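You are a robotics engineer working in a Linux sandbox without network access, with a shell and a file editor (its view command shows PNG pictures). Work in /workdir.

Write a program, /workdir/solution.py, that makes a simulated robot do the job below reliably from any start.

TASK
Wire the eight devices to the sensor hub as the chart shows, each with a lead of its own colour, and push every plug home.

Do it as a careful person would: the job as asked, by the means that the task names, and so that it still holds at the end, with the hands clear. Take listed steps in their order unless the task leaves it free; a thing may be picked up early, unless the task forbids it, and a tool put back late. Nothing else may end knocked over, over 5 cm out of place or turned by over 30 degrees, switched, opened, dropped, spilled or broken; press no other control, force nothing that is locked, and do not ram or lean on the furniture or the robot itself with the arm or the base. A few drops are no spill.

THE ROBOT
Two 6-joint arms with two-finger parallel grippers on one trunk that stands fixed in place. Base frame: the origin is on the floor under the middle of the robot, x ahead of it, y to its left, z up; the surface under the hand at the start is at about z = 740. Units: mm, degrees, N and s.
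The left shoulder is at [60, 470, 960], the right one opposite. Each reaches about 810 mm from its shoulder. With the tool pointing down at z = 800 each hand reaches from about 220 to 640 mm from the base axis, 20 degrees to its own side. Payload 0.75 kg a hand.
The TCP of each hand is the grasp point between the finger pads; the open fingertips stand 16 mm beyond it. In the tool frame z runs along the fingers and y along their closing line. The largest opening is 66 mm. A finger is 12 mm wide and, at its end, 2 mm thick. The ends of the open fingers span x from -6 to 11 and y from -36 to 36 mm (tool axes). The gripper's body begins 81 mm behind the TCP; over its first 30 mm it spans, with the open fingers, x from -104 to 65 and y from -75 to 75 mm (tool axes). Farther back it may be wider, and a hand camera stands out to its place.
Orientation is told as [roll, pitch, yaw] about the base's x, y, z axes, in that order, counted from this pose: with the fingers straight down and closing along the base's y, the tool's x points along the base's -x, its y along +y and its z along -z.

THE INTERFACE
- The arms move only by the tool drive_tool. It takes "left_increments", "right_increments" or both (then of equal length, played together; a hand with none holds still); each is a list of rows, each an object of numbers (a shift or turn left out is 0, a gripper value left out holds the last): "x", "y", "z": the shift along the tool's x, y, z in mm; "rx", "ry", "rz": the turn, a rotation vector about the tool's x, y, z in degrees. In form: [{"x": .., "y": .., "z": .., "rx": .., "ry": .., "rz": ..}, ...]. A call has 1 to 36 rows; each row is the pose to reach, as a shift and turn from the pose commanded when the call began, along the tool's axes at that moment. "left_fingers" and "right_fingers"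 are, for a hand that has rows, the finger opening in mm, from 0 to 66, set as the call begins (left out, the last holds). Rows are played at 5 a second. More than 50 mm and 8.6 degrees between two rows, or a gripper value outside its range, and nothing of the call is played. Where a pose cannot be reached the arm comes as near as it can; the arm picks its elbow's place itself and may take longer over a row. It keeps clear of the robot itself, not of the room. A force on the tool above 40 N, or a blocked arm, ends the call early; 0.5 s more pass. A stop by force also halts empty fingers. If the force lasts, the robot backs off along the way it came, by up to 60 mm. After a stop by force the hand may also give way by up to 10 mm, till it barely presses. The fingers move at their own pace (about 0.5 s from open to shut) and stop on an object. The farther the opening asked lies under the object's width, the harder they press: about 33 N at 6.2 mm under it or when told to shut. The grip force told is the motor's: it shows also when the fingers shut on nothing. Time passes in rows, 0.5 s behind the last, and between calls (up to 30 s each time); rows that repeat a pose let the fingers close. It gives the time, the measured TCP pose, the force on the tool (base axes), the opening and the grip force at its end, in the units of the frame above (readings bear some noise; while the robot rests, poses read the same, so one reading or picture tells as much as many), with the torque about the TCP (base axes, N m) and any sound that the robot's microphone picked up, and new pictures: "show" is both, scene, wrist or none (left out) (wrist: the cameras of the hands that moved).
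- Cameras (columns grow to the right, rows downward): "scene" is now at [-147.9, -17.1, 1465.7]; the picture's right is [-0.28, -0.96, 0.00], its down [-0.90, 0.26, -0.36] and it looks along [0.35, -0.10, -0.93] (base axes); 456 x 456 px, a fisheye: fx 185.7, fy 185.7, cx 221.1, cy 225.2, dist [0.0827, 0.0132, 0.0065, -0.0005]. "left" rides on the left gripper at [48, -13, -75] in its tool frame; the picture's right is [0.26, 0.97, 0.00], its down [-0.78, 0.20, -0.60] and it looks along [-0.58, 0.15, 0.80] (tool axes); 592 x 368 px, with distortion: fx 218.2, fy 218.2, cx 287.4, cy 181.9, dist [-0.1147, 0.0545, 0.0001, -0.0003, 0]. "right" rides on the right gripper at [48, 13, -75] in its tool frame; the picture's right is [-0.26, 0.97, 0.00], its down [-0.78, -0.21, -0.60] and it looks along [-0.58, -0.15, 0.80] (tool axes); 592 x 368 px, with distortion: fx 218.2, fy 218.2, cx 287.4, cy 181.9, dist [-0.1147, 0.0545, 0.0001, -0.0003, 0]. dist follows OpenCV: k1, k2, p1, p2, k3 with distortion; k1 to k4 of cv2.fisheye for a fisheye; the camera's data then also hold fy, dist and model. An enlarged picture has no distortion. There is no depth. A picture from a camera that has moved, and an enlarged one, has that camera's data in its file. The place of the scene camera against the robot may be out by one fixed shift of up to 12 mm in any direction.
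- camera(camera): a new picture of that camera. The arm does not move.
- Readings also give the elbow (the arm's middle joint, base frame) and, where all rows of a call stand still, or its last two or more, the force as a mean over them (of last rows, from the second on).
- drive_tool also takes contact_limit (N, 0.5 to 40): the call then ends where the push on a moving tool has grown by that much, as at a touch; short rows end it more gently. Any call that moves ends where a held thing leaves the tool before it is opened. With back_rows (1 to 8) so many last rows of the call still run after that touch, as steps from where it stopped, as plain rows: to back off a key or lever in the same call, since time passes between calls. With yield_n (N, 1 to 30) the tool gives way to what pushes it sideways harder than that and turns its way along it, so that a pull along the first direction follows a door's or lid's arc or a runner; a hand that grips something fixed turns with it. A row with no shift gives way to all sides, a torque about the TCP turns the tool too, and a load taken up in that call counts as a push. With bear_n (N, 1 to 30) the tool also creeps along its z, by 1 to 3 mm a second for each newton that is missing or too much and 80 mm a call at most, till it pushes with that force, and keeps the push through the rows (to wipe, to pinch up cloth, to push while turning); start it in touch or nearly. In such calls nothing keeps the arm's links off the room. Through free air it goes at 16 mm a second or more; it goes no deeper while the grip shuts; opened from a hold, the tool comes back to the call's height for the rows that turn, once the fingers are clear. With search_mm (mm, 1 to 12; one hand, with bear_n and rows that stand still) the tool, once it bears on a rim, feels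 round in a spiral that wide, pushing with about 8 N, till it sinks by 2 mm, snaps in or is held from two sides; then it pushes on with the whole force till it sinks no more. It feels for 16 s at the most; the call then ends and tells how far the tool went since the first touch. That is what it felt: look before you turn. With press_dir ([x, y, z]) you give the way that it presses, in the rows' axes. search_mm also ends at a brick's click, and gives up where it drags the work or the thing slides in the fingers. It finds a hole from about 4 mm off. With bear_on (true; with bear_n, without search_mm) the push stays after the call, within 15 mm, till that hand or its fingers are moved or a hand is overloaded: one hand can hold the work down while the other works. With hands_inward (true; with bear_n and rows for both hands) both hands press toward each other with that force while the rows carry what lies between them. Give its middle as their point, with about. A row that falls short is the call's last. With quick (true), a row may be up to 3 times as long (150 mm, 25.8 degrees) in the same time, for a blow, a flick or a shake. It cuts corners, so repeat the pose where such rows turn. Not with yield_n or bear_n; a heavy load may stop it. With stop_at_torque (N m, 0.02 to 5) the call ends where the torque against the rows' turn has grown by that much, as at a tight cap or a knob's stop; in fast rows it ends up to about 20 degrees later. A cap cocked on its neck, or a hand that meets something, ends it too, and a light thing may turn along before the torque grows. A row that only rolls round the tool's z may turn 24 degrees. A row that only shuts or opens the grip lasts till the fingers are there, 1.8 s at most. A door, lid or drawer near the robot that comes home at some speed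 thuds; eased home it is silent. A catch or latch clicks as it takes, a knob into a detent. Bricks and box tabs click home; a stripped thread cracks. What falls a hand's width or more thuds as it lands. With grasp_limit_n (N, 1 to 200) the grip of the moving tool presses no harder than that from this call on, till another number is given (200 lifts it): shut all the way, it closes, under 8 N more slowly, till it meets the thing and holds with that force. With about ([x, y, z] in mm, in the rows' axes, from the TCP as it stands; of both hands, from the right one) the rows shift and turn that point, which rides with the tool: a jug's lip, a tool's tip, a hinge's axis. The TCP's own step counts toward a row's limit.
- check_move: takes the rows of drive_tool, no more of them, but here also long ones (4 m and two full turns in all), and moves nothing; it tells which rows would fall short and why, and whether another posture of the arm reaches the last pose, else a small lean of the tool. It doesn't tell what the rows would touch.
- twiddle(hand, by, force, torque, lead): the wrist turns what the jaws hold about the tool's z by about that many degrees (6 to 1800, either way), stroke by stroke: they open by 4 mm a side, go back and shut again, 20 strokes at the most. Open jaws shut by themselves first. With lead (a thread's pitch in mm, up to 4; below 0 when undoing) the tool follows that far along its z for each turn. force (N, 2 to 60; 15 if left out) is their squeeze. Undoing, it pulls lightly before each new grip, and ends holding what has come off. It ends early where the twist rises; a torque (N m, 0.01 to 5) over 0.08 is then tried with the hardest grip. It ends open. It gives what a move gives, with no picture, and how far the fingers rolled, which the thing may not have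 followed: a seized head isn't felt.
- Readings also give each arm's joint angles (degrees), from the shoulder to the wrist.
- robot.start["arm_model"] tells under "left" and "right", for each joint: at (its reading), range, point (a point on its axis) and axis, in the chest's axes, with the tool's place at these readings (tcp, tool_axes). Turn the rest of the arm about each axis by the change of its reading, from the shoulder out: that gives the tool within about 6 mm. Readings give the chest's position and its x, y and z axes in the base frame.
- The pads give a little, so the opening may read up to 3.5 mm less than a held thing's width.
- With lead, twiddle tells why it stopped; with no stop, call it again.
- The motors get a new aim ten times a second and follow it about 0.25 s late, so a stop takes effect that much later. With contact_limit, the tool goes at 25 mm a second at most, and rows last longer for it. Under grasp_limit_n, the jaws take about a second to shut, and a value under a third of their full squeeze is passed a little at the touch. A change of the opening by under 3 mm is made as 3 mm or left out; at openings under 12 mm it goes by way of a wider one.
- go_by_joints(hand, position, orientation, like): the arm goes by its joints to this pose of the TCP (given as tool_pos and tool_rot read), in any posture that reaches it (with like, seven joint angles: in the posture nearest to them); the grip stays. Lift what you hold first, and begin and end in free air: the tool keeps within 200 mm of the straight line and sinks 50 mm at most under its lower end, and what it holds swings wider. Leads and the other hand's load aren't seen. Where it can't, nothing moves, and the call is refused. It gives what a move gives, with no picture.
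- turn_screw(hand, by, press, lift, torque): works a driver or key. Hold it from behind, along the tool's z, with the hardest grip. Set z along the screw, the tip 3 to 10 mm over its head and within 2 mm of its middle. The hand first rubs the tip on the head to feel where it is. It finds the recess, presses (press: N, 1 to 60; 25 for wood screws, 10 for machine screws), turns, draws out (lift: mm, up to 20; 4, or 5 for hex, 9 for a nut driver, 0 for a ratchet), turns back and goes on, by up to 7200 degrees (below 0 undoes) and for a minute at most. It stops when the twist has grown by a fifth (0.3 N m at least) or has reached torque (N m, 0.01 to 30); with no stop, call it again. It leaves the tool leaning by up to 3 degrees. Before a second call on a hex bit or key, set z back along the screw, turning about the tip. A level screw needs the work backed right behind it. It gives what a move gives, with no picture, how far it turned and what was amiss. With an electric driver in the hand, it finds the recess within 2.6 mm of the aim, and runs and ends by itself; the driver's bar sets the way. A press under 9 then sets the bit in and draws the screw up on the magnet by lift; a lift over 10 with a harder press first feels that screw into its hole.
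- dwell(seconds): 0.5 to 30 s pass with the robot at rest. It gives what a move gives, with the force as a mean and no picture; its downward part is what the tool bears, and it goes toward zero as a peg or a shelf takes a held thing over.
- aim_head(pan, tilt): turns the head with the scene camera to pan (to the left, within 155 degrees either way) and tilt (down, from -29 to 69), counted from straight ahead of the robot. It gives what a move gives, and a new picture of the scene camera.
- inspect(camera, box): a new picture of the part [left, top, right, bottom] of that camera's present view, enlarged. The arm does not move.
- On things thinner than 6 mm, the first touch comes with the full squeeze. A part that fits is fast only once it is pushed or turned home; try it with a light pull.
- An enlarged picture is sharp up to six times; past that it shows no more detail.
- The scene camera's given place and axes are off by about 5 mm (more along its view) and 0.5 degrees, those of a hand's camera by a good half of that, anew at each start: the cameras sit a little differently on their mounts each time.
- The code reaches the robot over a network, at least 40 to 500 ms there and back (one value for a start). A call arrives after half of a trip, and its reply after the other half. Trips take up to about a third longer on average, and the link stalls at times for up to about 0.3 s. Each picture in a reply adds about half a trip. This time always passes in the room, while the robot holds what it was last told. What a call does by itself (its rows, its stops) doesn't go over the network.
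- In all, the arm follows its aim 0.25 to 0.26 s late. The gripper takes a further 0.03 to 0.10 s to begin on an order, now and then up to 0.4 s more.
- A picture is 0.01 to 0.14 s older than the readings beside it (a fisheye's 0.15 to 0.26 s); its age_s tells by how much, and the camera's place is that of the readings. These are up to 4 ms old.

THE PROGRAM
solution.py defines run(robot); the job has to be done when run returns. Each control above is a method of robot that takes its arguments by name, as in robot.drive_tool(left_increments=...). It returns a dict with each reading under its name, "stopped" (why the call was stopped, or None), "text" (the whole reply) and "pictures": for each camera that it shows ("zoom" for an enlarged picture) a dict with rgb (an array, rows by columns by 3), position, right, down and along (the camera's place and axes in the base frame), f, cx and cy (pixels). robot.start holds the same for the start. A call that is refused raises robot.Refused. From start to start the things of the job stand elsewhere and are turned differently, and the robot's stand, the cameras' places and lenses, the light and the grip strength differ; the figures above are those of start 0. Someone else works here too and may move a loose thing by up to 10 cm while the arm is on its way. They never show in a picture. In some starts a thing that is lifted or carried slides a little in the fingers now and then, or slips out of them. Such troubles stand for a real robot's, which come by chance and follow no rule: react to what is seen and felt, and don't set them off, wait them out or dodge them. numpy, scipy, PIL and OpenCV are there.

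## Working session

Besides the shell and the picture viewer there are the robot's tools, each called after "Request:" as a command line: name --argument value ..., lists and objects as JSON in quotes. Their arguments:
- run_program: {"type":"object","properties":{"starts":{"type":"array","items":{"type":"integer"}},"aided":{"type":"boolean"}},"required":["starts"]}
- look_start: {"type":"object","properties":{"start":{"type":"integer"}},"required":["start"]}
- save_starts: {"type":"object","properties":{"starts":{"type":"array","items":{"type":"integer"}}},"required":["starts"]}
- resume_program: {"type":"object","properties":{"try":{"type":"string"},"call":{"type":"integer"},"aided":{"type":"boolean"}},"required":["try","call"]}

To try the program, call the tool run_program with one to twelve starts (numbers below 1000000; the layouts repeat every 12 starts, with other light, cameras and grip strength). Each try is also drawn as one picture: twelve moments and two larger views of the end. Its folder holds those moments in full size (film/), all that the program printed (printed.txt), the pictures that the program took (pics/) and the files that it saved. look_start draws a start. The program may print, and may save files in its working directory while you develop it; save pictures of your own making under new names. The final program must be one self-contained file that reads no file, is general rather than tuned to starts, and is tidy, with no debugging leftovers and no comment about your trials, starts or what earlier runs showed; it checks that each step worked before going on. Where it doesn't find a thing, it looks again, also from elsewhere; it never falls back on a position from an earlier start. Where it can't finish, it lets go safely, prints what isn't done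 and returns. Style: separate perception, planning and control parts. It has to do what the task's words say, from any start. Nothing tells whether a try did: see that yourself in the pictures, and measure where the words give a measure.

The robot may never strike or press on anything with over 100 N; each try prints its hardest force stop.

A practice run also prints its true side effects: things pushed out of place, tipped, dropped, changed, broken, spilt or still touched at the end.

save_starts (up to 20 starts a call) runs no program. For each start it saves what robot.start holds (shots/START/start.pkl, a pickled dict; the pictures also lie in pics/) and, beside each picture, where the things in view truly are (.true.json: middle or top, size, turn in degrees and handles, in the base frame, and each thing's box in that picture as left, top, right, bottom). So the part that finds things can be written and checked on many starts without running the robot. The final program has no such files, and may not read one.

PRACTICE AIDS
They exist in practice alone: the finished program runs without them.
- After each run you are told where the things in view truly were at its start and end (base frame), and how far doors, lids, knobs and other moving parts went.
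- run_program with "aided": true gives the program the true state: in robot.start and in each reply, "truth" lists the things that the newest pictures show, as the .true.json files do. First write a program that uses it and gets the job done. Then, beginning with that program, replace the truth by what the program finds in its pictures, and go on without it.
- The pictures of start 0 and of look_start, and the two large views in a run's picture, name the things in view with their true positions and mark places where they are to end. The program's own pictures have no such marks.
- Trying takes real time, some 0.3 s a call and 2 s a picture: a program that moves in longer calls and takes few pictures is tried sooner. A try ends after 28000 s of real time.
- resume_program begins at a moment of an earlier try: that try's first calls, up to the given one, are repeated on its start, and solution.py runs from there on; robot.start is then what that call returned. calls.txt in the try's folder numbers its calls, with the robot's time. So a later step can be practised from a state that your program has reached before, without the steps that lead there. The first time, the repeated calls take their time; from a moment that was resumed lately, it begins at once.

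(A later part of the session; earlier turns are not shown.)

```bash
cd /workdir && cat src/30_plan.py src/50_job.py
```

```text
# ======================================================================================
# Planning
# ======================================================================================

OPENING = 22.0
HAND_POINTS = np.array([
    *((across * (6.5 + 0.33 * t), side * (OPENING / 2 + out * (2 + 0.3 * t)), 16 - t)
      for t in range(0, 71, 5) for across in (-1, -0.5, 0, 0.5, 1) for side in (-1, 1) for out in (0, 1)),
    *itertools.product((-35, 0, 35), np.linspace(-75, 75, 11), (-111, -96, -81)),
    *itertools.product(np.linspace(-104, 65, 25), (-21, 0, 21), (-111, -81))])


def backed(tool, distance):
    """The pose so far back along the fingers."""
    return shifted(tool, -distance * tool[:3, 2])


def lean_for(held):
    """How far the fingers lean when a held plug, given in the tool frame, is level."""
    return math.degrees(math.atan2(held.axis[2], -held.axis[0]))


def holding(held, tip, roll, pitch=0.0):
    """The tool's pose at which a held plug points into the rack with its tip at this point."""
    rotation = tool_rotation(0, lean_for(held) + pitch, roll)
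    return pose(tip - rotation @ held.at(PLUG_HALF), rotation)


@dataclass
class Grip:
    """Which arm takes a plug, at which spot of the plug's frame, and how its fingers lean and roll.

    A plug that lies under something is drawn back so far before it is lifted, and the
    fingers come down a little aside to keep clear of a neighbour.
    """
    arm: object
    spot: np.ndarray
    draw: float
    lean: float
    roll: float
    aside: float = 0.0
    socket_roll: float = 0.0
    hazard: float = 0.0
    cost: float = 0.0

    @property
    def overhang(self):
        """How far the plug's middle is from the fingers."""
        return np.linalg.norm(self.spot[:2, 3])

    def held(self):
        """Where a plug that is taken by its middle will sit in the tool frame."""
        lean = math.radians(self.lean)
        rotation = tool_rotation(0, self.lean)
        height = 16 * math.cos(lean) + 10 * math.sin(lean) + 0.24 * abs(self.roll) - PLUG_RADIUS
        return Plug(np.array([height * math.tan(lean) + 1.5, 0, -height]) @ rotation, X @ rotation)

    def on(self, plug):
        """The tool's pose for taking this plug from the table."""
        return plug.frame @ self.spot @ holding(self.held(), (PLUG_HALF, self.aside, PLUG_RADIUS), self.roll)

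    def pull(self, plug):
        """The shift that draws this plug out."""
        return -self.draw * (plug.frame @ self.spot)[:3, 0]


@dataclass
class Step:
    """One action on a plug.

    With a socket: 'seat' a loose plug in it, 'push' a seated one further in, or 'reseat' it.
    With a place: 'lay' the plug there, also to 'unhook' its lead from another; or take its
    cable and 'drag' that over the table, or 'haul' it over the wired cables, towards it.
    """
    action: str
    lead: Lead
    plug: Plug
    grip: Grip
    socket: float = None
    place: Plug = None


def strain(arm, tool, longest):
    """How awkward a pose is: a stretched arm is imprecise and a straight wrist is singular."""
    reach, bend, side, twist = arm.calibration.posture(tool)
    if reach > longest or bend < 7 or bend > 105 or (side < -1 and bend < 20) or abs(twist) > 160:
        return np.inf
    return (max(reach - longest + 50, 0) / 22) ** 2 + (max(17 - bend, 0) / 4) ** 2 + (max(-side, 0) / 3) ** 2


def hits_rack(tool, margin):
    """Whether the hand comes this near to the rack's face or to what stands on top of the devices."""
    x, y, z = apply(tool, HAND_POINTS).T
    at_device = np.abs(y[:, None] - DEVICE_Y).min(1) < 18 + margin
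    return ((x > -margin) & (z < 100 + margin) | at_device & (x > 12 - margin) & (z < 155 + margin)).any()


def hazard(tool, clutter):
    """How likely open fingers at this pose are to catch a cable or to hit a plug or the rack."""
    if any(hits_rack(backed(tool, distance), 7) for distance in (0, 55, 110)):
        return np.inf
    hand = apply(tool, HAND_POINTS)
    along = np.linspace(-PLUG_HALF, PLUG_HALF - 1, 19)
    gap = min([(np.linalg.norm(hand[:, None] - plug.at(along), axis=2) - plug_radius(along)).min()
               for plug in clutter.seated if np.linalg.norm(plug.centre - tool[:3, 3]) < 90], default=2)
    points, weights = clutter.around(tool[:3, 3], 50)
    x, y, z = apply(inverse(tool), points).T
    outside = np.maximum(np.abs(x) - 7 - 0.25 * (16 - z), np.abs(y) - OPENING / 2 - 3)
    caught = np.sort(np.clip(1 - outside / 5, 0, 1) * weights)[-4:].sum() / 4
    return np.inf if gap < -1 else 8 * caught + 3 * max(2 - gap, 0)


def assign_links(leads, links):
    """Gives each link the lead of its colour that lies in the same order from left to right."""
    for colour in {link.colour for link in links}:
        mine = sorted((lead for lead in leads if lead.colour == colour), key=lambda lead: sum(p.centre[1] for p in lead.plugs))
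        for lead, link in zip(mine, sorted((link for link in links if link.colour == colour), key=lambda link: link.device)):
            lead.link = link


def looped(lead):
    """Whether the cable would form a loop if its two loose plugs were drawn apart as they lie."""
    if len(lead.loose()) < 2 or lead.cable is None:
        return False
    right, left = sorted(lead.plugs, key=lambda plug: plug.centre[1])
    course = lead.course(right)
    headings = np.r_[180, heading_of(-right.axis), heading_of(course[4:] - course[:-4]), left.heading, 0]
    return wrap(np.diff(headings)).sum() > 0


def open_ends(lead):
    """(plug, socket) for each end of a lead that is still to be seated, such that the cable gets no loop."""
    taken = [plug.socket for plug in lead.seated()]
    sockets = sorted(y for y in (lead.link.device, lead.link.port) if y not in taken)
    return list(zip(sorted(lead.loose(), key=lambda plug: plug.centre[1], reverse=bool(looped(lead))), sockets))


def on_cable(course, k):
    """A point of a cable's course as a pose on the table, heading for the plug."""
    return pose((*course[k, :2], 0), turn(heading_of(course[k - 2] - course[k + 2]) * Z))


def handholds(lead, plug, clutter):
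    """(spot, draw) for each place at which a plug can be taken, first its middle, last far along its cable."""
    course = lead.course(plug)
    line = np.vstack([plug.at(np.arange(PLUG_HALF, -PLUG_HALF, -Trail.STRIDE)), course])
    covered = Trail.STRIDE * np.flatnonzero(clutter.covers(line))
    spots = [(pose(along * X), PLUG_HALF - along) for along in (0, 11, -9, -22)]
    spots += [(inverse(plug.frame) @ on_cable(course, k), 2 * PLUG_HALF + Trail.STRIDE * k)
              for k in (3, 6, 10, 15, 20, 27) if k + 2 < len(course) and not plug.propped]
    return [(spot, max(covered[covered < from_tip] + 10, default=0.0)) for spot, from_tip in spots]


def intrusion(y, links):
    """How far a place lies inside the stretch that the cables of these links will hang over, or too near to it."""
    return np.max([0 * y] + [np.minimum(y - min(link.device, link.port), max(link.device, link.port) - y) + 28
                             for link in links], 0)


def table_places(rear, front):
    """Places for a plug's middle on a part of the table."""
    return np.moveaxis(np.mgrid[rear:front + 1:10, -480:481:4, PLUG_RADIUS:PLUG_RADIUS + 1], 0, -1).reshape(-1, 3)


def rank(lead):
    """Inner devices come first, and of two such the one that is nearer to its port."""
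    return abs(lead.link.device), abs(lead.link.device - lead.link.port)


def cheapest(steps):
    return min(steps, key=lambda step: step.grip.cost, default=None)


class Planner:
    """Chooses the next step.

    A wired cable hangs over the table, where fingers that reach for a plug would catch it.
    So the inner devices are wired first, and before that the other leads are laid out in
    lanes beside them, uncrossed and well back from the rack.
    """
    PATIENCE, MOST_FAILURES = 4, 12
    MOST_TRIES = {'lay': 6, 'unhook': 4, 'drag': 3, 'haul': 5, 'push': 2, 'reseat': 2}
    LANE_WIDTH, LANE_LEEWAY, BERTH = 43.0, 15.0, 23.0
    BIGHT_INDEX, BIGHT_X, REARMOST_X = 35, -272.0, -292.0
    NOT_HOME, COME_LOOSE = 1.7, 3.5
    WIRING_LEANS = (16, 19, 22, 25, 28, 32, 36)

    def __init__(self, arms, leads):
        self.arms, self.leads = arms, leads
        self.setbacks, self.tries = [], Counter()

    def note(self, step):
        """Counts a step: those at a socket for that socket, the others for their lead."""
        self.tries[step.action, step.lead if step.socket is None else step.socket] += 1

    def start_afresh(self):
        """After a step that worked, things lie differently: a lead that was put off gets another chance."""
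        self.setbacks.clear()
        for lead in self.leads:
            lead.failures = min(lead.failures, self.PATIENCE - 1)

    def _may(self, action, subject):
        return self.tries[action, subject] < self.MOST_TRIES[action]

    def queue(self):
        """The unfinished leads in the order in which they are to be wired."""
        return sorted((lead for lead in self.leads if lead.loose() and lead.failures < self.MOST_FAILURES),
                      key=lambda lead: (lead.failures // self.PATIENCE, len(lead.loose()), rank(lead)))

    def standing_out(self, table, limit):
        """(lead, plug, distance) for each seated plug that stands out of its socket by more than the limit."""
        seated = [(lead, plug) for lead in self.leads for plug in lead.seated()]
        distances = table.protrusions([plug.socket for _, plug in seated])
        return [(*entry, distance) for entry, distance in zip(seated, distances) if distance > limit]

    def mending(self, table):
        """A step for a plug that is not home, or None. One that still holds is left till all are wired."""
        for lead, plug, distance in self.standing_out(table, self.COME_LOOSE if self.queue() else self.NOT_HOME):
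            stuck = distance > self.COME_LOOSE and self.tries['push', plug.socket] > self.tries['reseat', plug.socket]
            action = 'reseat' if stuck else 'push'
            if self._may(action, plug.socket):
                grips = [Grip(arm, np.eye(4), 0.0, lean, 0.0) for arm in self.arms for lean in self.WIRING_LEANS]
                return cheapest(self._seatings(action, lead, plug, plug.socket, grips))
        return None

    def next_step(self, table):
        """What to do next for the first lead of the queue, or None if none of its plugs can be taken."""
        queue = self.queue()
        lead = queue[0]
        for step in () if lead.seated() else self._layings_out(table, queue):
            if step and step.grip.hazard < 4:
                return step
        for plug, socket in sorted(open_ends(lead), key=lambda end: -abs(end[0].centre[1] - end[1])):
            step = plug.score and self._advance(lead, plug, socket, Clutter(table, self.leads, plug))
            if step:
                return step
        return None

    def _lanes(self, side):
        """For each lead on one side, from the inside out, the two lanes in which its plugs wait."""
        ranked, outer = sorted(self.leads, key=rank), -np.inf
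        for k, lead in enumerate(ranked):
            if side * lead.link.device > 0:
                edge = max([outer] + [side * y for other in ranked[:k] for y in (other.link.device, other.link.port)])
                inner = max(edge + self.LANE_WIDTH, (side * (lead.link.device + lead.link.port) - self.LANE_WIDTH) / 2)
                outer = inner + self.LANE_WIDTH
                yield lead, sorted((side * inner, side * outer))

    def _layings_out(self, table, queue):
        """Steps, or None in their place, that get the waiting leads ready; the most urgent first.

        Once unhooked, leads move outwards beginning with the outermost, then inwards beginning with the innermost.
        """
        yield from self._unhookings(table, queue)
        for side in (1, -1):
            waiting = [(lead, lanes) for lead, lanes in self._lanes(side) if not lead.seated() and lead.failures < self.PATIENCE]
            for way, leads in ((side, waiting[::-1]), (-side, waiting)):
                for lead, lanes in leads:
                    yield from self._laying_out(table, lead, lanes, way, [other.link for other in queue[:queue.index(lead)]])

    def _unhookings(self, table, queue):
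        """Where two leads wind round each other, the plug of the upper strand has to go over the other's."""
        ends = [(lead, plug) for lead in queue if not lead.seated() and lead.cable is not None and not looped(lead) for plug in lead.plugs]
        for (lead, plug), (under, other) in itertools.permutations(ends, 2):
            twists = lead is not under and table.twists((lead, plug), (under, other))
            if twists and twists[0]:
                way = np.sign(other.centre[1] - plug.centre[1])
                step = self._shifting(table, lead, plug, other.centre[1], way, self.BERTH, self.BERTH * len(twists))
                yield step and self._may('unhook', step.lead) and replace(step, action='unhook')

    def _shifting(self, table, lead, plug, start, way, least, spare):
        """Lays a plug at least so far one way beyond start, with room to spare beyond it; if need be, first the next plug."""
        beyond = [(way * (other.centre[1] - start), owner, other) for owner in self.leads for other in owner.loose()]
        room, *neighbour = min((entry for entry in beyond if entry[0] > 0), key=lambda entry: entry[0], default=[np.inf])
        if room < least + spare:
            return self._shifting(table, *neighbour, start + way * room, way, least + spare + 10 - room, self.BERTH)
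        return self._laying(lead, plug, start + way * least, Clutter(table, self.leads, plug),
                            lambda y: np.where((way * (y - start) < least - 2) | (way * (y - start) > room - spare + 3), np.inf, 0.0))

    def _laying_out(self, table, lead, lanes, way, links):
        """Steps that move a lead one way into its lanes, if it touches another or is in the way of these links."""
        outwards = way * lead.link.device > 0
        tangled = any(lead.touches(other) for other in self.leads if other is not lead and not other.seated())
        in_way = outwards and (any(way * link.device > 0 for link in links)
                               or any(intrusion(plug.centre[1], links) for plug in lead.plugs))
        if looped(lead) and self._may('lay', lead):
            yield self._uncrossing(lead, table)
        if lead.cable is not None and self._may('drag', lead):
            spine = (lead.cable + lead.cable[::-1])[self.BIGHT_INDEX:len(lead.cable) // 2] / 2
            back, astray = max(spine[0, 0] - self.BIGHT_X, 0), way * (np.mean(lanes) - spine[:, 1])
            if (astray.max() > (self.LANE_LEEWAY if tangled else 50 if in_way else np.inf)
                    or back > (20 + 15 * self.tries['drag', lead] if in_way else 60)):
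                yield self._dragging(lead, table, back, way * max(astray[0], 0) * (tangled or in_way))
< truncated lines 294-302 >
...ug of the upper strand over the other one; the lower would twist the two together."""
        plug = table.upper_plug(lead)
        if plug is None:
            return None
        other, = (other.centre[1] for other in lead.plugs if other is not plug)
        way = np.sign(other - plug.centre[1])
        return self._laying(lead, plug, other + way * self.LANE_WIDTH, Clutter(table, self.leads, plug),
                            lambda y: np.where(way * (y - other) < 18, np.inf, 0.0))

    def _dragging(self, lead, table, back, sideways):
        """Drags a lead by its bight so far back from the rack and so far to the left, best by the leading strand."""
        steps = []
        for plug in lead.plugs:
            course, clutter = lead.course(plug), Clutter(table, self.leads, plug)
            for k in (k for k in range(20, 41, 2) if course[k, 0] > self.REARMOST_X):
                spot = inverse(plug.frame) @ on_cable(course, k)
                goal = pose((max(course[k, 0] - back, self.REARMOST_X), course[k, 1] + sideways, 0)) @ inverse(spot)
                place = Plug(PLUG_RADIUS * Z, X).moved(goal)
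                cost = abs(k - 36) / 4 + 1.5 * (sideways * (course[k, 1] - course[-1 - k, 1]) < 0)
                steps += [Step('drag', lead, plug, replace(grip, cost=grip.cost + cost + strain(grip.arm, grip.on(place), 586)), place=place)
                          for grip in self._grips(plug, spot, 0.0, (0, 10), clutter)]
        return cheapest(step for step in steps if np.isfinite(step.grip.cost))

    def hauling(self, table, lead):
        """Pulls at the cable of a half-wired lead so that its loose plug comes into the open, or gives None."""
        (anchor,), (plug,) = lead.seated(), lead.loose()
        course, clutter, steps = lead.course(plug), Clutter(table, self.leads, plug, CABLE_LENGTH), []
        goals = table_places(self.REARMOST_X, -85)
        for k in (k for k in range(15, 64, 3) if course[k, 0] > self.REARMOST_X and self._may('haul', lead)):
            trailing, apart = PLUG_HALF + k * Trail.STRIDE, np.linalg.norm(plug.centre - goals, axis=1)
            ends = goals + trailing * unit(plug.centre - goals)
            costs = (np.maximum(30 - clutter.clearance(ends), 0) / 5) ** 2 + np.abs(ends[:, 1] - lead.link.device) / 80
            costs += ((ends[:, 0] + 160) / 50) ** 2 + abs(k - 21 - 9 * self.tries['haul', lead]) / 10
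            span = np.linalg.norm(np.array([goals, goals * (1, 0, 1) + course[k] * Y]) - anchor.at(-PLUG_HALF), axis=2).max(0)
            costs[(apart < trailing + 50) | (span > CABLE_LENGTH - trailing - 10)] = np.inf
            place = Plug(plug.centre + goals[costs.argmin()] - course[k], plug.axis)
            for heading in (0, 180):
                spot = inverse(plug.frame) @ on_cable(course, k) @ pose(rotation=turn(heading * Z))
                steps += [Step('haul', lead, plug, replace(grip, cost=grip.cost + costs.min() + strain(grip.arm, grip.on(place), 586)), place=place)
                          for grip in self._grips(plug, spot, 0.0, (0, 10), clutter)]
        return cheapest(step for step in steps if np.isfinite(step.grip.cost))

    def _advance(self, lead, plug, socket, clutter):
        """Seats the plug, unless it is safer to fetch it out into the open first."""
        grips = self._grips(plug, *handholds(lead, plug, clutter)[0], self.WIRING_LEANS, clutter)
        seating, allowed = cheapest(self._seatings('seat', lead, plug, socket, grips)), 2.0 + 0.3 * self.tries['lay', lead]
        if seating and seating.grip.hazard < allowed:
            return seating
        laying = self._laying(lead, plug, lead.link.device, clutter, np.zeros_like)
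        return seating if seating and (not laying or seating.grip.hazard < laying.grip.hazard + allowed) else laying

    def _grips(self, plug, spot, draw, leans, clutter):
        """The ways in which a plug can be taken at a spot."""
        for arm, lean, roll in itertools.product(self.arms, leans, (0, -8, 8)):
            grip = Grip(arm, spot, draw, lean, roll)
            leeway = 2.2 if grip.overhang < 20 else 4.5
            grip.aside = np.clip(clutter.roomier_side(grip.on(plug)), -leeway, leeway)
            tool = grip.on(plug)
            drawn = [shifted(tool, share * grip.pull(plug) + 6 * Z) for share in (0.5, 1) if draw]
            grip.cost = max(strain(arm, at, 586) for at in [tool] + drawn) + (roll / 6) ** 2 + draw / 40
            if np.isfinite(grip.cost):
                grip.hazard = (hazard(tool, clutter) + sum(hazard(at, clutter) for at in drawn) / 4
                               + 3.5 * count_near(self.setbacks, (plug.frame @ spot)[:3, 3]))
                grip.cost += grip.hazard
            if np.isfinite(grip.cost):
                yield grip

    @staticmethod
    def _seatings(action, lead, plug, socket, grips):
        """The ways in which a plug that is held with one of these grips can be pushed into a socket."""
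        for grip, roll in itertools.product(grips, (0, 8, 16, 23, 29, 35)):
            tool = holding(grip.held(), socket_point(socket) + SEAT_DEPTH * X, -grip.arm.sign * roll)
            cost = grip.cost + strain(grip.arm, tool, 570) + (roll / 25) ** 2 + ((grip.lean - 24) / 8) ** 2
            if np.isfinite(cost) and not hits_rack(tool, 2):
                chosen = replace(grip, socket_roll=-grip.arm.sign * roll, cost=cost, hazard=max(grip.hazard, cost - 8))
                yield Step(action, lead, plug, chosen, socket=socket)

    def _laying(self, lead, plug, y, clutter, unwanted):
        """The best way to take a plug, if need be by its cable, and to lay it at a free place near a lane, or None."""
        grips = [replace(grip, cost=grip.cost + math.sqrt(grip.overhang) / 3 + ((grip.lean - 12) / 16) ** 2)
                 for spot, draw in handholds(lead, plug, clutter) for grip in self._grips(plug, spot, draw, (0, 10, 18, 26, 34), clutter)]
        places = self._places(lead, plug, y, clutter, unwanted)
        steps = [Step('lay', lead, plug, replace(grip, cost=grip.cost + cost + strain(arm, grip.on(place), 586)), place=place)
                 for arm in self.arms for grip in sorted((g for g in grips if g.arm is arm), key=lambda g: g.cost)[:4]
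                 for cost, place in places if not hits_rack(grip.on(place), 7)]
        return cheapest(step for step in steps if np.isfinite(step.grip.cost))

    @staticmethod
    def _places(lead, plug, y, clutter, unwanted):
        """(cost, place) for the freest places near a lane, the best of each strip of the table.

        A cable that is pushed together springs back, so a plug is laid about as far from its bight as it was.
        """
        centres, course = table_places(-270, -60), lead.course(plug)
        bight = course[45] if len(course) > 45 else plug.centre - 200 * direction(np.clip(plug.heading, -30, 30))
        axes = direction(np.clip(heading_of(centres - bight), -50, 50))
        gaps = clutter.clearance(centres + np.multiply.outer(np.arange(-28, 21, 8), axes)).min(0)
        slack = np.linalg.norm(plug.centre - bight) - np.linalg.norm(centres - bight, axis=1)
        costs = ((np.maximum(26 - gaps, 0) / 3.5) ** 2 + np.abs(centres[:, 1] - y) / 10 + ((centres[:, 0] + 115) / 55) ** 2
                 + np.maximum(slack / 12, -slack / 30) + 3 * (np.linalg.norm(centres - plug.centre, axis=1) < 15)
                 + unwanted(centres[:, 1]))
        for anchor in lead.seated():
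            span = np.linalg.norm(centres - PLUG_HALF * axes - anchor.at(-PLUG_HALF), axis=1)
            costs[span > CABLE_LENGTH - 70] = np.inf
        order = np.argsort(costs)
        best = order[np.unique(centres[order, 1] // 64, return_index=True)[1]]
        return [(costs[k], Plug(centres[k], axes[k])) for k in best]


class HoleSearch:
    """Where a hole may lie, relative to where it seems to be, after tries that missed it."""

    def __init__(self):
        self.offsets = np.moveaxis(np.mgrid[-4:4.1:0.2, -4:4.1:0.2], 0, -1)
        self.belief = (1 + ((self.offsets / (1.3, 1.8)) ** 2).sum(-1)) ** -2

    def missed(self, offset):
        self.belief *= 1 - 0.85 * np.exp(-((self.offsets - offset) ** 2).sum(-1) ** 2)

    def best(self):
        chance = ndimage.gaussian_filter(self.belief, 3.5)
        return self.offsets[np.unravel_index(chance.argmax(), chance.shape)]


# ======================================================================================
# The job
# ======================================================================================

class Job:
    MOST_STEPS = 100

    def __init__(self, robot):
        self.head = Head(robot)
        self.arms = [Arm(robot, side) for side in ('left', 'right')]
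        self.hands = {arm: Hand(arm) for arm in self.arms}
        self.links, self.leads, self.phantoms, self.table = [], [], [], None
        self.planner = Planner(self.arms, self.leads)

    def prepare(self):
        """Finds the rack, reads the chart and calibrates the hands; if that fails, from another aim of the head."""
        for aim in Head.AIMS:
            for arm in self.arms:
                arm.park()
            try:
                face, self.links = self.head.find_rack(*aim)
                for hand in self.hands.values():
                    hand.calibrate(face, self.head.base())
                return
            except Trouble as trouble:
                print(f'Looking again: {trouble}.')
        raise Trouble('the rack or the chart cannot be made out')

    def find_leads(self):
        for places in ((), (), (300, 0, -300), (150, -150, 380, -380)):
            self.table = self.head.table()
            for y in places:
                self.look_closer(y)
            self.leads[:] = [lead for colour in self.table.plugs for lead in
                             LeadFinder(self.table, colour).discover(sum(link.colour == colour for link in self.links))]
            if len(self.leads) == len(self.links):
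                return assign_links(self.leads, self.links)
        self.leads.clear()
        raise Trouble('the leads cannot be told apart')

    def look_closer(self, y):
        """Adds to the map the plugs that a hand's camera sees about this place."""
        with contextlib.suppress(Trouble):
            for colour, plugs in self.hands[self.arms[0 if y > 0 else 1]].overview(y).plugs.items():
                self.table.plugs[colour] += plugs

    def track_leads(self):
        for colour in self.table.plugs:
            leads = [lead for lead in self.leads if lead.colour == colour and lead.loose()]
            if leads:
                LeadFinder(self.table, colour, self.phantoms).update(leads)

    def take_stock(self):
        """Checks on the map that the seated plugs are still in their sockets, and finds the loose ones anew."""
        for lead in self.leads:
            for plug in lead.seated():
                if plug.socket in self.table.empty_sockets:
                    self.unseat(lead, plug)
        self.track_leads()

    @staticmethod
    def unseat(lead, plug):
        print(f'A plug of {lead.link} has come out.')
        plug.socket, plug.centre, lead.roam = None, plug.centre - 60 * X, 150.0

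    def next_step(self):
        """The next step. A plug that cannot be made out is looked for from nearer, then pulled out by its cable, then put off."""
        while not (step := self.planner.mending(self.table)) and self.planner.queue():
            lead = self.planner.queue()[0]
            last_seen = np.clip(lead.loose()[0].centre[1], -380, 380)
            for y in (None, last_seen, (lead.link.device + lead.link.port) / 2):
                if y is not None:
                    self.look_closer(y)
                    self.track_leads()
                if step := self.planner.next_step(self.table):
                    return step
            lead.roam = 150.0
            if lead.seated():
                if lead.cable is None:
                    follow_cable(self.table, lead, self.leads)
                if step := self.planner.hauling(self.table, lead):
                    return step
            lead.failures += Planner.PATIENCE
            self.table = self.head.table()
            self.take_stock()
        return step

    def carry_out(self, step, hand):
        if step.plug.socket is None:
            hand.approach(step.plug, step.grip, self.table, step.lead.colour)
            hand.take(step.plug)
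        else:
            hand.take_seated(step.socket, step.grip)
        if step.action == 'push':
            hand.push()
        elif step.action == 'reseat':
            hand.draw_out()
            hand.seat(step.socket)
        elif step.action == 'seat':
            hand.lift(step.plug)
            hand.seat(step.socket)
        elif step.action in ('lay', 'unhook'):
            hand.lift(step.plug)
            hand.lay(step.place)
            step.plug.centre, step.plug.axis = step.place.centre, step.place.axis
        else:
            hand.drag(step.place, 12 if step.action == 'drag' else 60)

    def perform(self, step):
        """Carries out a step, then looks at what came of it."""
        lead, plug, hand = step.lead, step.plug, self.hands[step.grip.arm]
        self.planner.note(step)
        hand.arm.snapped, lead.roam = False, 150.0 if step.action == 'haul' else 50.0
        try:
            self.carry_out(step, hand)
            self.planner.start_afresh()
        except Propped:
            lead.failures += 0.5
            return hand.arm.park()
        except Trouble as trouble:
            print(f'Trying again: {trouble}.')
            lead.failures += 1
            self.planner.setbacks.append((plug.frame @ step.grip.spot)[:3, 3])
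            if isinstance(trouble, NoPlug):
                self.phantoms.append(plug.centre)
                if plug.socket is not None:
                    self.unseat(lead, plug)
            hand.abandon(plug if step.action in ('seat', 'lay', 'unhook') else None)
        hand.arm.park()
        self.table = self.head.table()
        if step.action == 'seat' and (hand.arm.snapped or self.table.holds_plug(step.socket)):
            lead.plugs[lead.plugs.index(plug)] = Plug.seated(step.socket)
        self.take_stock()

    def work(self):
        self.prepare()
        self.find_leads()
        for _ in range(self.MOST_STEPS):
            step = self.next_step()
            if step is None:
                return
            self.perform(step)

    def report(self):
        unfinished = [lead for lead, _, _ in self.planner.standing_out(self.table, Planner.COME_LOOSE)] if self.leads else []
        done = [lead.link for lead in self.leads if not lead.loose() and lead not in unfinished]
        for link in self.links:
            if link not in done:
                print(f'Not done: {link}.')
        print(f'{len(done)} of {len(DEVICE_Y)} devices are wired.')


def run(robot):
    job = Job(robot)
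    try:
        job.work()
    except Trouble as trouble:
        print(f'Giving up: {trouble}.')
    job.report()
```

```bash
cd /workdir && cat src/25_leads.py
```

```text
# ======================================================================================
# Perception: the leads on the table
# ======================================================================================

@dataclass(eq=False)
class Plug:
    """A plug's middle and the unit vector towards its tip."""
    centre: np.ndarray
    axis: np.ndarray
    score: float = 1.0
    socket: float = None

    @classmethod
    def seated(cls, y):
        return cls(socket_point(y) + (SEAT_DEPTH - PLUG_HALF) * X, X, socket=y)

    @property
    def heading(self):
        return float(heading_of(self.axis))

    @property
    def pitch(self):
        """How far its tip points down."""
        return -math.degrees(math.asin(self.axis[2]))

    @property
    def propped(self):
        """Whether it rests on its tip, with its rear held up by the cable."""
        return self.pitch > 9

    @property
    def frame(self):
        """Its pose, with the origin where the table is under a plug that lies flat."""
        if self.propped:
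            return pose(self.centre, turn(self.heading * Z) @ turn(self.pitch * Y)) @ pose(-PLUG_RADIUS * Z)
        return pose(self.centre * (1, 1, 0), turn(self.heading * Z))

    def at(self, along):
        return self.centre + np.multiply.outer(along, self.axis)

    def moved(self, frame):
        return Plug(apply(frame, self.centre), frame[:3, :3] @ self.axis, self.score)


@dataclass(eq=False)
class Lead:
    """Two plugs, the cable's course between them if known, and how far they may have moved since they were seen."""
    colour: str
    plugs: list
    link: Link = None
    cable: np.ndarray = None
    roam: float = 8.0
    failures: float = 0

    def loose(self):
        return [plug for plug in self.plugs if plug.socket is None]

    def seated(self):
        return [plug for plug in self.plugs if plug.socket is not None]

    def course(self, plug):
        """The cable's course from this plug on, as far as it is known."""
        if self.cable is None:
            return plug.at(-PLUG_HALF - Trail.STRIDE * np.arange(1, 8))
        first, last = np.linalg.norm(self.cable[[0, -1]] - plug.at(-PLUG_HALF), axis=1)
        return self.cable if first < last else self.cable[::-1]

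    def outline(self):
        """Points along its plugs and its cable."""
        along = np.arange(-PLUG_HALF, PLUG_HALF, Trail.STRIDE)
        return np.vstack([points for plug in self.plugs for points in (plug.at(along), self.course(plug))])

    def touches(self, other):
        return cKDTree(other.outline()).query(self.outline())[0].min() < 12


def plug_radius(along):
    return np.interp(along, *PLUG_OUTLINE.T, left=CABLE_RADIUS, right=0.0)


def crossings(first, second):
    """The indices into two courses for each place at which they cross."""
    gaps, nearest = cKDTree(second).query(first)
    left = np.cross(np.gradient(second, axis=0)[nearest], first - second[nearest])[:, 2] > 0
    return np.c_[np.arange(len(first)), nearest][1:][(left[1:] != left[:-1]) & (gaps[1:] < 5)]


def self_contact(course, reach):
    """The two indices at which a course comes nearest to itself, if that is within reach; else None."""
    nearness = np.triu(reach - np.linalg.norm(course[:, None] - course, axis=2), 15)
    return np.unravel_index(nearness.argmax(), nearness.shape) if nearness.max() > 0 else None


def straightest(course):
    """A course that meets itself can go on by either strand: this takes the straighter way."""
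    i, j = self_contact(course, 3.5) or (0, 0)
    if i < 5 or j + 5 >= len(course):
        return course
    a, b, c, d = (unit(course[k + way] - course[k]) for k in (i, j) for way in (-5, 5))
    return course if a @ b + c @ d <= a @ c + b @ d else np.vstack([course[:i], course[i:j + 1][::-1], course[j + 1:]])


class TableMap:
    """The table in front of the rack as seen from above."""
    STEP = 1.5
    RIDGE_ANGLES = 18
    HIDDEN_BEFORE_X = -318.0

    def __init__(self, views):
        self.grid = Grid.level(-165, 0, 195, 530, self.STEP, PLUG_RADIUS)
        fine = Grid(self.grid.point(-0.25, -0.25), self.grid.down / 2, self.grid.right / 2, 2 * np.array(self.grid.shape))
        image, seen = mosaic(views, fine)
        self.image = cv2.resize(image, self.grid.shape[::-1], interpolation=cv2.INTER_AREA)
        self.seen = seen[::2, ::2] & (self.grid.points()[..., 0] > self.HIDDEN_BEFORE_X)
        self.views, self.eye = views, views[0].eye
        self.light = np.log(self.image.max(2) + 12.0).astype(np.float32)
        self.light[~seen[::2, ::2]] = np.median(self.light[self.seen])
        layers = self._layers()
        self.things = self._things(layers)
        self.ridges = self._ridges(layers)
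        self.plugs = self._plugs()
        self.empty_sockets = {point[1] for view in views for point, _ in find_holes(view, 2)}

    def _kernel_axes(self, heading, size):
        x, y = -np.mgrid[-size:size + 1, -size:size + 1] * self.STEP
        cos, sin = direction(heading)[:2]
        return x * cos + y * sin, y * cos - x * sin

    def _layers(self):
        """For each colour, how much each place stands out from the table in it (0 to 1)."""
        table = cv2.morphologyEx(cv2.medianBlur(self.light, 5), cv2.MORPH_OPEN, np.ones((17, 17), np.uint8))
        table = cv2.blur(table, (17, 17))
        yellow = np.clip((yellowness(self.image) - 0.2) / 0.3, 0, 1)
        return {'yellow': yellow, 'grey': np.clip((self.light - table - 0.08) / 0.3, 0, 1) * (1 - yellow)}

    def _things(self, layers):
        """The points of the map, short of the rail, at which something other than the table shows."""
        points = self.grid.points()
        labels, _ = ndimage.label((sum(layers.values()) > 0.7) & self.seen & (points[..., 0] < -14), np.ones((3, 3)))
        return points[(labels > 0) & (np.bincount(labels.ravel())[labels] > 8)]

    def _ridges(self, layers):
        """For each colour and direction, how much each place looks like a piece of cable (0 to 1)."""
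        ridges = {colour: [] for colour in layers}
        for heading in np.arange(self.RIDGE_ANGLES) * 180 / self.RIDGE_ANGLES:
            along, across = self._kernel_axes(heading, 7)
            middle, *sides = (np.exp(-(along / 5.5) ** 2 - ((across - t) / 1.2) ** 2) for t in (0, -4.5, 4.5))
            for colour, layer in layers.items():
                core, left, right = (cv2.filter2D(layer, -1, k / k.sum()) for k in (middle, *sides))
                ridges[colour].append(core - 0.45 * np.minimum(left, right) - 0.25 * np.maximum(left, right))
        return {colour: np.clip(np.array(stack) / 0.75, 0, 1) for colour, stack in ridges.items()}

    def _plugs(self):
        """Whatever looks like a loose plug, by colour. A doubtful one is listed both ways round."""
        light = self.light - self.light.mean()
        headings, scores = np.arange(0, 360, 10), []
        for heading in headings:
            along, across = self._kernel_axes(heading, 29)
            inside = np.clip((plug_radius(along) - np.abs(across)) / self.STEP + 0.5, 0, 1) * (along < PLUG_HALF)
            weight = (np.abs(across) < 13) * (np.abs(along + 3) < 37) * np.where((along > 6.5) & (inside > 0), 0.6, 1.0)
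            shape = inside - (inside * weight).sum() / weight.sum()
            spread = cv2.filter2D(light ** 2, -1, weight) - cv2.filter2D(light, -1, weight) ** 2 / weight.sum()
            norm = np.sqrt((shape ** 2 * weight).sum() * (np.maximum(spread, 0) + weight.sum() * 0.05 ** 2))
            scores.append(cv2.filter2D(light, -1, shape * weight) / norm)
        scores = np.array(scores)
        tops = (scores == ndimage.maximum_filter(scores, (7, 11, 11), mode=('wrap', 'nearest', 'nearest'))) & (scores > 0.45)
        found = {colour: [] for colour in self.ridges}
        for k, i, j in sorted(zip(*np.nonzero(tops)), key=lambda index: -scores[index]):
            before, top, after = scores[[k - 1, k, (k + 1) % len(headings)], i, j]
            heading = headings[k] + 5 * (after - before) / (2 * top - before - after + 1e-9)
            plug = Plug(self.grid.point(i, j), direction(heading), float(top))
            body = self.cells(plug.at(np.arange(-14, 5, 2.0)))
            if plug.at(np.array([-20, 20]))[:, 0].max() < -5 and self.seen[body].all():
                fan = heading + np.arange(-24, 25, 6)
                tails = plug.at(-PLUG_HALF) - np.multiply.outer([6, 12, 18, 24], direction(fan))
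                names = [colour_name(colour) for colour in self.image[body]]
                for colour in found:
                    if names.count(colour) >= 3:
                        doubt = 0.35 * self.lack_of_cable(colour, tails, fan).min(1).mean() + 0.1 * (names.count(colour) < 5)
                        found[colour].append(replace(plug, score=plug.score - doubt))
        return {colour: sorted((plug for plug in plugs if plug.score > 0.45), key=lambda plug: -plug.score)[:14]
                for colour, plugs in found.items()}

    def cells(self, points):
        return tuple(np.clip(np.round(v).astype(int), 0, n - 1) for v, n in zip(self.grid.pixel(points), self.grid.shape))

    def lack_of_cable(self, colour, points, headings):
        """0 where a cable of this colour runs through the point along the heading, 1 where none does."""
        cells = self.cells(points)
        layer = np.round(np.asarray(headings) * self.RIDGE_ANGLES / 180).astype(int) % self.RIDGE_ANGLES
        return np.where(self.seen[cells], (1 - self.ridges[colour][(layer, *cells)]) ** 2, 0.2)

    def holds_plug(self, socket):
        return socket not in self.empty_sockets and protrusion(self.views, socket) < SEAT_DEPTH

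    def protrusions(self, sockets):
        """For each of these sockets, how much farther than usual its plug stands out."""
        seen = [protrusion(self.views, y) for y in sockets]
        return np.array(seen) - np.median(seen + [0.0, 0.0])

    def _shade(self, course, k):
        """The least brightness along the middle of a cable about one point of its course."""
        index, steps = np.arange(len(course)) - k, np.linspace(-4, 4, 41)
        curve = np.polyfit(index[np.abs(index) < 8], course[np.abs(index) < 8], 2)
        offsets = np.array([a + b * steps / 4 for a, b in itertools.product(np.linspace(-2, 2, 9), repeat=2)])
        points = np.vander(steps, 3) @ curve + offsets[..., None] * np.cross(unit(curve[1]), Z)
        lines = np.log(max((colours.max(2) * inside for colours, inside in (view.sample(points) for view in self.views)), key=np.sum) + 10.0)
        return np.sort(lines[lines.mean(1).argmax()])[:8].mean()

    def upper_plug(self, lead):
        """The plug whose end of the cable lies on top where the cable crosses itself, or None.

        The lower strand is shaded where it passes under.
        """
        course = lead.course(lead.plugs[0])
        contact = self_contact(course, 5.0)
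        return contact and lead.plugs[np.argmax([self._shade(course, k) for k in contact])]

    def _gap(self, colour, course, k):
        """How far a cable's colour is broken about one point of its course."""
        part = slice(max(k - 3, 0), k + 4)
        return self.lack_of_cable(colour, course[part], heading_of(np.gradient(course, axis=0))[part]).max()

    def twists(self, first, second):
        """For two (lead, plug) whose strands wind round each other: at each crossing, whether the first is on top.

        The crossings are counted from the plugs on. Two in a row with the same cable on top cancel out.
        """
        courses = [lead.course(plug) for lead, plug in (first, second)]
        places, tops, length = crossings(*courses), [], len(courses[0])
        if not len(places) or places.max() > 0.65 * length or places[0].max() > length / 2 or (np.diff(places[:, 1]) < 0).any():
            return tops
        for place in places:
            faults = [self._gap(lead.colour, course, k) if first[0].colour != second[0].colour else -self._shade(course, k)
                      for (lead, _), course, k in zip((first, second), courses, place)]
            tops = tops[:-1] if tops[-1:] == [faults[0] < faults[1]] else tops + [faults[0] < faults[1]]
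        return tops

    def without(self, colour, points):
        """This map with the cables of a colour rubbed out about these points."""
        table = copy.copy(self)
        table.ridges = {colour: self.ridges[colour] * (cKDTree(points).query(self.grid.points(), distance_upper_bound=3.5)[0] > 3.5)}
        return table

    def at_height(self, points, z=PLUG_RADIUS):
        """Slides points along their lines of sight to a height; by default to where they show on the map."""
        sight = points - self.eye
        return self.eye + sight * ((z - self.eye[2]) / sight[..., 2])[..., None]

    def tipped(self, plug, pitch):
        """The plug that rests on its tip with this pitch, if it shows on the map where this one does."""
        rear, centre, tip = self.at_height(plug.at(np.array([-PLUG_HALF, 0, PLUG_HALF])))
        cos, sin = direction(pitch)[:2]
        drop, axis = (centre - self.eye) * sin / (self.eye[2] - centre[2]), unit(tip - rear)
        return Plug(self.at_height(centre, max(PLUG_HALF * sin + plug_radius(PLUG_HALF) * cos, PLUG_RADIUS)),
                    drop + axis * (math.sqrt((drop @ axis) ** 2 + 1 - drop @ drop) - drop @ axis))


class Trail:
    """The likely courses of a cable from a plug on, by default to about its middle, found by a beam search.

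    A course may be some strides longer than the cable, and shorter by more, since parts of it may stand up.
    """
    STRIDE, WIDTH, LONGER, SHORTER = 4.0, 400, 10, 20
    BENDS = np.array([0, -4, 4, -9, 9, -16, 16, -26, 26.0])

    def __init__(self, table, plug, colour, length=CABLE_LENGTH / 2):
        start, behind = table.at_height(plug.at(np.array([-PLUG_HALF, -PLUG_HALF - 5])))
        heading = heading_of(behind - start)
        places = start + np.outer([0, -1.5, 1.5, -3, 3], direction(heading + 90))
        headings, turning, costs = np.full(5, heading), np.zeros(5), np.zeros(5)
        self.count = int((length + (0 if plug.socket is None else 30)) / self.STRIDE)
        self.history, ends, self.end_index = [], [], []
        for count in range(self.count + self.LONGER):
            parents = np.repeat(np.arange(len(places)), len(self.BENDS))
            bends = np.tile(self.BENDS, len(places))
            headings = headings[parents] + bends
            places = places[parents] + self.STRIDE * direction(headings)
            costs = (costs[parents] + table.lack_of_cable(colour, places, headings)
                     + (bends / 35) ** 2 + ((bends - turning[parents]) / 30) ** 2)
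            order = np.argsort(costs)
            cells = np.round(places[:, :2] / 3) @ (1e5, 1e2) + np.round(headings % 360 / 12)
            keep = order[np.sort(np.unique(cells[order], return_index=True)[1])[:self.WIDTH]]
            places, headings, turning, costs = places[keep], headings[keep], bends[keep], costs[keep]
            self.history.append((places, parents[keep]))
            surplus = np.full(len(keep), math.log1p(abs(count + 1 - self.count) / 2.5) ** 1.4)
            state = np.c_[places[:, :2] / 3, direction(headings)[:, :2] * 4, np.sqrt(costs), surplus]
            if count + 1 == self.count:
                self.middle = state
            if count + self.SHORTER >= self.count:
                ends.append(state)
                self.end_index += [(count, k) for k in range(len(keep))]
        self.ends = cKDTree(np.vstack(ends))

    def _course(self, count, index):
        course = []
        for places, parents in self.history[count::-1]:
            course.append(places[index])
            index = parents[index]
        return np.array(course[::-1])

    def best(self):
        return self._course(self.count - 1, 0)

    def join(self, other):
        """Cost and course of the best cable from this plug to the other's. No strand should serve twice."""
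        gaps, partners = other.ends.query(self.middle * (1, 1, -1, -1, 0, 0), distance_upper_bound=8.0)
        costs, best = gaps ** 2 + self.middle[:, 4] ** 2, (np.inf, None)
        for k in np.argsort(costs)[:60]:
            if costs[k] >= best[0]:
                break
            halves = self._course(self.count - 1, k), other._course(*other.end_index[partners[k]])[::-1]
            doubled = (cKDTree(halves[0]).query(halves[1])[0] < 2.8).sum()
            best = min(best, (costs[k] + 0.6 * max(doubled - 5, 0), straightest(np.vstack(halves))), key=lambda entry: entry[0])
        return best


def overlapping(first, second):
    along = np.linspace(-14, 14, 8)
    return np.linalg.norm(first.at(along)[:, None] - second.at(along), axis=2).min() < 7


def count_near(points, point):
    return sum(np.linalg.norm((other - point)[:2]) < 8 for other in points)


def cheapest_disjoint(choices, clash):
    """One (cost, plugs, ...) from each list such that no two plugs clash and the sum of costs is least."""
    partial = [(0.0, (), ())]
    for options in choices:
        partial = sorted(((cost + option[0], used + option[1], chosen + (option,))
                          for cost, used, chosen in partial for option in options
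                          if not any((a, b) in clash for a in used for b in option[1])),
                         key=lambda entry: entry[0])[:300]
    return partial[0][2] if partial else ()


class LeadFinder:
    """Tells which plugs on a map of the table belong to which lead of one colour."""
    WORST_CABLE, UNSEEN = 30.0, 15.0

    def __init__(self, table, colour, phantoms=()):
        """Phantoms are places at which a close look found no plug."""
        self.table, self.colour = table, colour
        self.plugs = [replace(plug, score=plug.score - 0.08 * count_near(phantoms, plug.centre)) for plug in table.plugs[colour]]
        self.plugs = [plug for plug in self.plugs if plug.score > 0.45]
        self.trails = {plug: Trail(table, plug, colour) for plug in self.plugs}
        self.clash = {(a, b) for a in self.plugs for b in self.plugs if overlapping(a, b)}
        self.cables = {}

    def _cable(self, first, second):
        if (first, second) not in self.cables:
            if first not in self.trails:
                self.trails[first] = Trail(self.table, first, self.colour)
            cost, course = self.trails[first].join(self.trails[second])
            self.cables[first, second] = (cost, course) if cost < self.WORST_CABLE else (self.WORST_CABLE, None)
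        return self.cables[first, second]

    def _pairs(self):
        return [pair for pair in itertools.combinations(self.plugs, 2) if pair not in self.clash]

    @staticmethod
    def _doubt(plug):
        return 70 * max(0.8 - plug.score, 0)

    def discover(self, count):
        """So many leads, of which nothing is known yet; the two plugs of an unused lead lie close."""
        options = []
        for pair in self._pairs():
            cost, course = self._cable(*pair)
            apart = np.linalg.norm(pair[0].centre - pair[1].centre)
            if course is not None:
                options.append((cost + sum(map(self._doubt, pair)) + min(apart, 200) / 30, pair, course))
        chosen = cheapest_disjoint([options] * count, self.clash)
        return [Lead(self.colour, list(pair), cable=course) for _, pair, course in chosen]

    def _options(self, lead):
        def moved(old, new):
            shift = np.linalg.norm(new.centre - old.centre) + 25 * np.linalg.norm(new.axis - old.axis)
            return self._doubt(new) + 5 * math.log1p(shift / lead.roam)

        options, loose = [], lead.loose()
        if len(loose) == 2:
            for pair in self._pairs():
                cost, course = self._cable(*pair)
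                for order in (pair, pair[::-1]):
                    options.append((cost + sum(map(moved, loose, order)), order, order, course))
            for plug, k in itertools.product(self.plugs, (0, 1)):
                order = (plug, None) if k == 0 else (None, plug)
                options.append((self.WORST_CABLE + moved(loose[k], plug) + self.UNSEEN, (plug,), order, None))
        else:
            for plug in self.plugs:
                cost, course = self._cable(lead.seated()[0], plug)
                options.append((cost + moved(loose[0], plug), (plug,), (plug,), course))
        options = sorted(options, key=lambda option: option[0])[:25]
        return options + [(self.WORST_CABLE + self.UNSEEN * len(loose), (), (None,) * len(loose), None)]

    def update(self, leads):
        """Gives known leads the plugs that fit the cables' courses and their last places best."""
        chosen = cheapest_disjoint([self._options(lead) for lead in leads], self.clash)
        for lead, (_, _, found, course) in zip(leads, chosen):
            for old, new in zip(lead.loose(), found):
                old.score = 0.0 if new is None else new.score
                if new is not None:
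                    old.centre, old.axis = new.centre, new.axis
            lead.cable = course
            if None not in found:
                lead.roam = Lead.roam


def follow_cable(table, lead, leads):
    """Follows the cable of a half-wired lead from its socket on, and guesses that its loose plug is where it ends."""
    courses = [other.cable if other.loose() else Trail.join(*(Trail(table, plug, other.colour) for plug in other.plugs))[1]
               for other in leads if other is not lead and other.colour == lead.colour]
    table = table.without(lead.colour, np.vstack([np.empty((0, 3))] + [course for course in courses if course is not None]))
    lead.cable = Trail(table, lead.seated()[0], lead.colour, CABLE_LENGTH).best()
    plug, = lead.loose()
    plug.axis = unit(lead.cable[-1] - lead.cable[-4])
    plug.centre, plug.score = lead.cable[-1] + PLUG_HALF * plug.axis, 0.0


class Clutter:
    """Where cables and other plugs are around a plug that is to be taken.

    What the loose plugs and their cables do not account for hangs from the sockets, at a
    height that one picture does not tell; so it counts at each height that it may have.
    A loose plug counts as thinner than it is, since it rolls away from a finger on its flank.
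    """

    def __init__(self, table, leads, target, own_length=185.0):
        def near(points, reach):
            gaps, nearest = cKDTree(points).query(table.things)
            return gaps < np.broadcast_to(reach, len(points))[nearest]

        along = np.arange(-PLUG_HALF, PLUG_HALF, 1.5)
        on_plug, on_cable, own = np.zeros((3, len(table.things)), bool)
        flanks = []
        for lead in leads:
            for plug in (plug for plug in lead.loose() if plug.score or plug is target):
                on_plug |= near(table.at_height(plug.at(along)), plug_radius(along) + 4)
                on_cable |= near(lead.course(plug)[:56], 5.5)
                if plug is target:
                    own = near(lead.course(plug)[:int(own_length / Trail.STRIDE)], 5.5)
                else:
                    across = np.outer(np.maximum(plug_radius(along) - 4, 0), direction(plug.heading + 90))
                    flanks += [plug.at(along) + across, plug.at(along) - across]
        hanging = table.things[~on_plug & ~on_cable & ~own]
        hanging = hanging[cKDTree(hanging).query_ball_point(hanging, 5.0, return_length=True) > 9]
        lowest, highest = np.interp(hanging[:, 0], (-150, -30), (3, 34)), np.interp(hanging[:, 0], (-260, -90), (16, 46))
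        hanging = np.vstack([table.at_height(hanging, z) for z in np.linspace(lowest, highest, 3)])
        self.points = np.vstack([hanging, table.things[on_cable & ~on_plug & ~own], *flanks])
        self.weights = np.where(np.arange(len(self.points)) < len(hanging), 1.0, 0.5)
        self.plan = cKDTree(self.points[:, :2])
        self.seated = [plug for lead in leads for plug in lead.seated()]
        bodies = [plug.at(np.arange(-PLUG_HALF, PLUG_HALF, 4)) + across * Y for plug in self.seated for across in (-5, 5)]
        self.roof = cKDTree(np.vstack([hanging, *bodies])[:, :2])

    def around(self, point, reach):
        """The points within reach of a place, and how bad it is to catch each."""
        near = self.plan.query_ball_point(point[:2], reach)
        return self.points[near], self.weights[near]

    def roomier_side(self, tool):
        """How much more room there is to the left of the fingers than to their right."""
        x, y, _ = apply(inverse(tool), self.around(tool[:3, 3], 30)[0]).T
        left, right = (np.min(side * y[(np.abs(x) < 10) & (side * y > 0)], initial=20) for side in (1, -1))
        return left - right

    def clearance(self, points):
        return self.plan.query(points[..., :2])[0]

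    def covers(self, points):
        """Whether a seated plug or a hanging cable is above each of these points."""
        return self.roof.query(points[..., :2])[0] < 9
```

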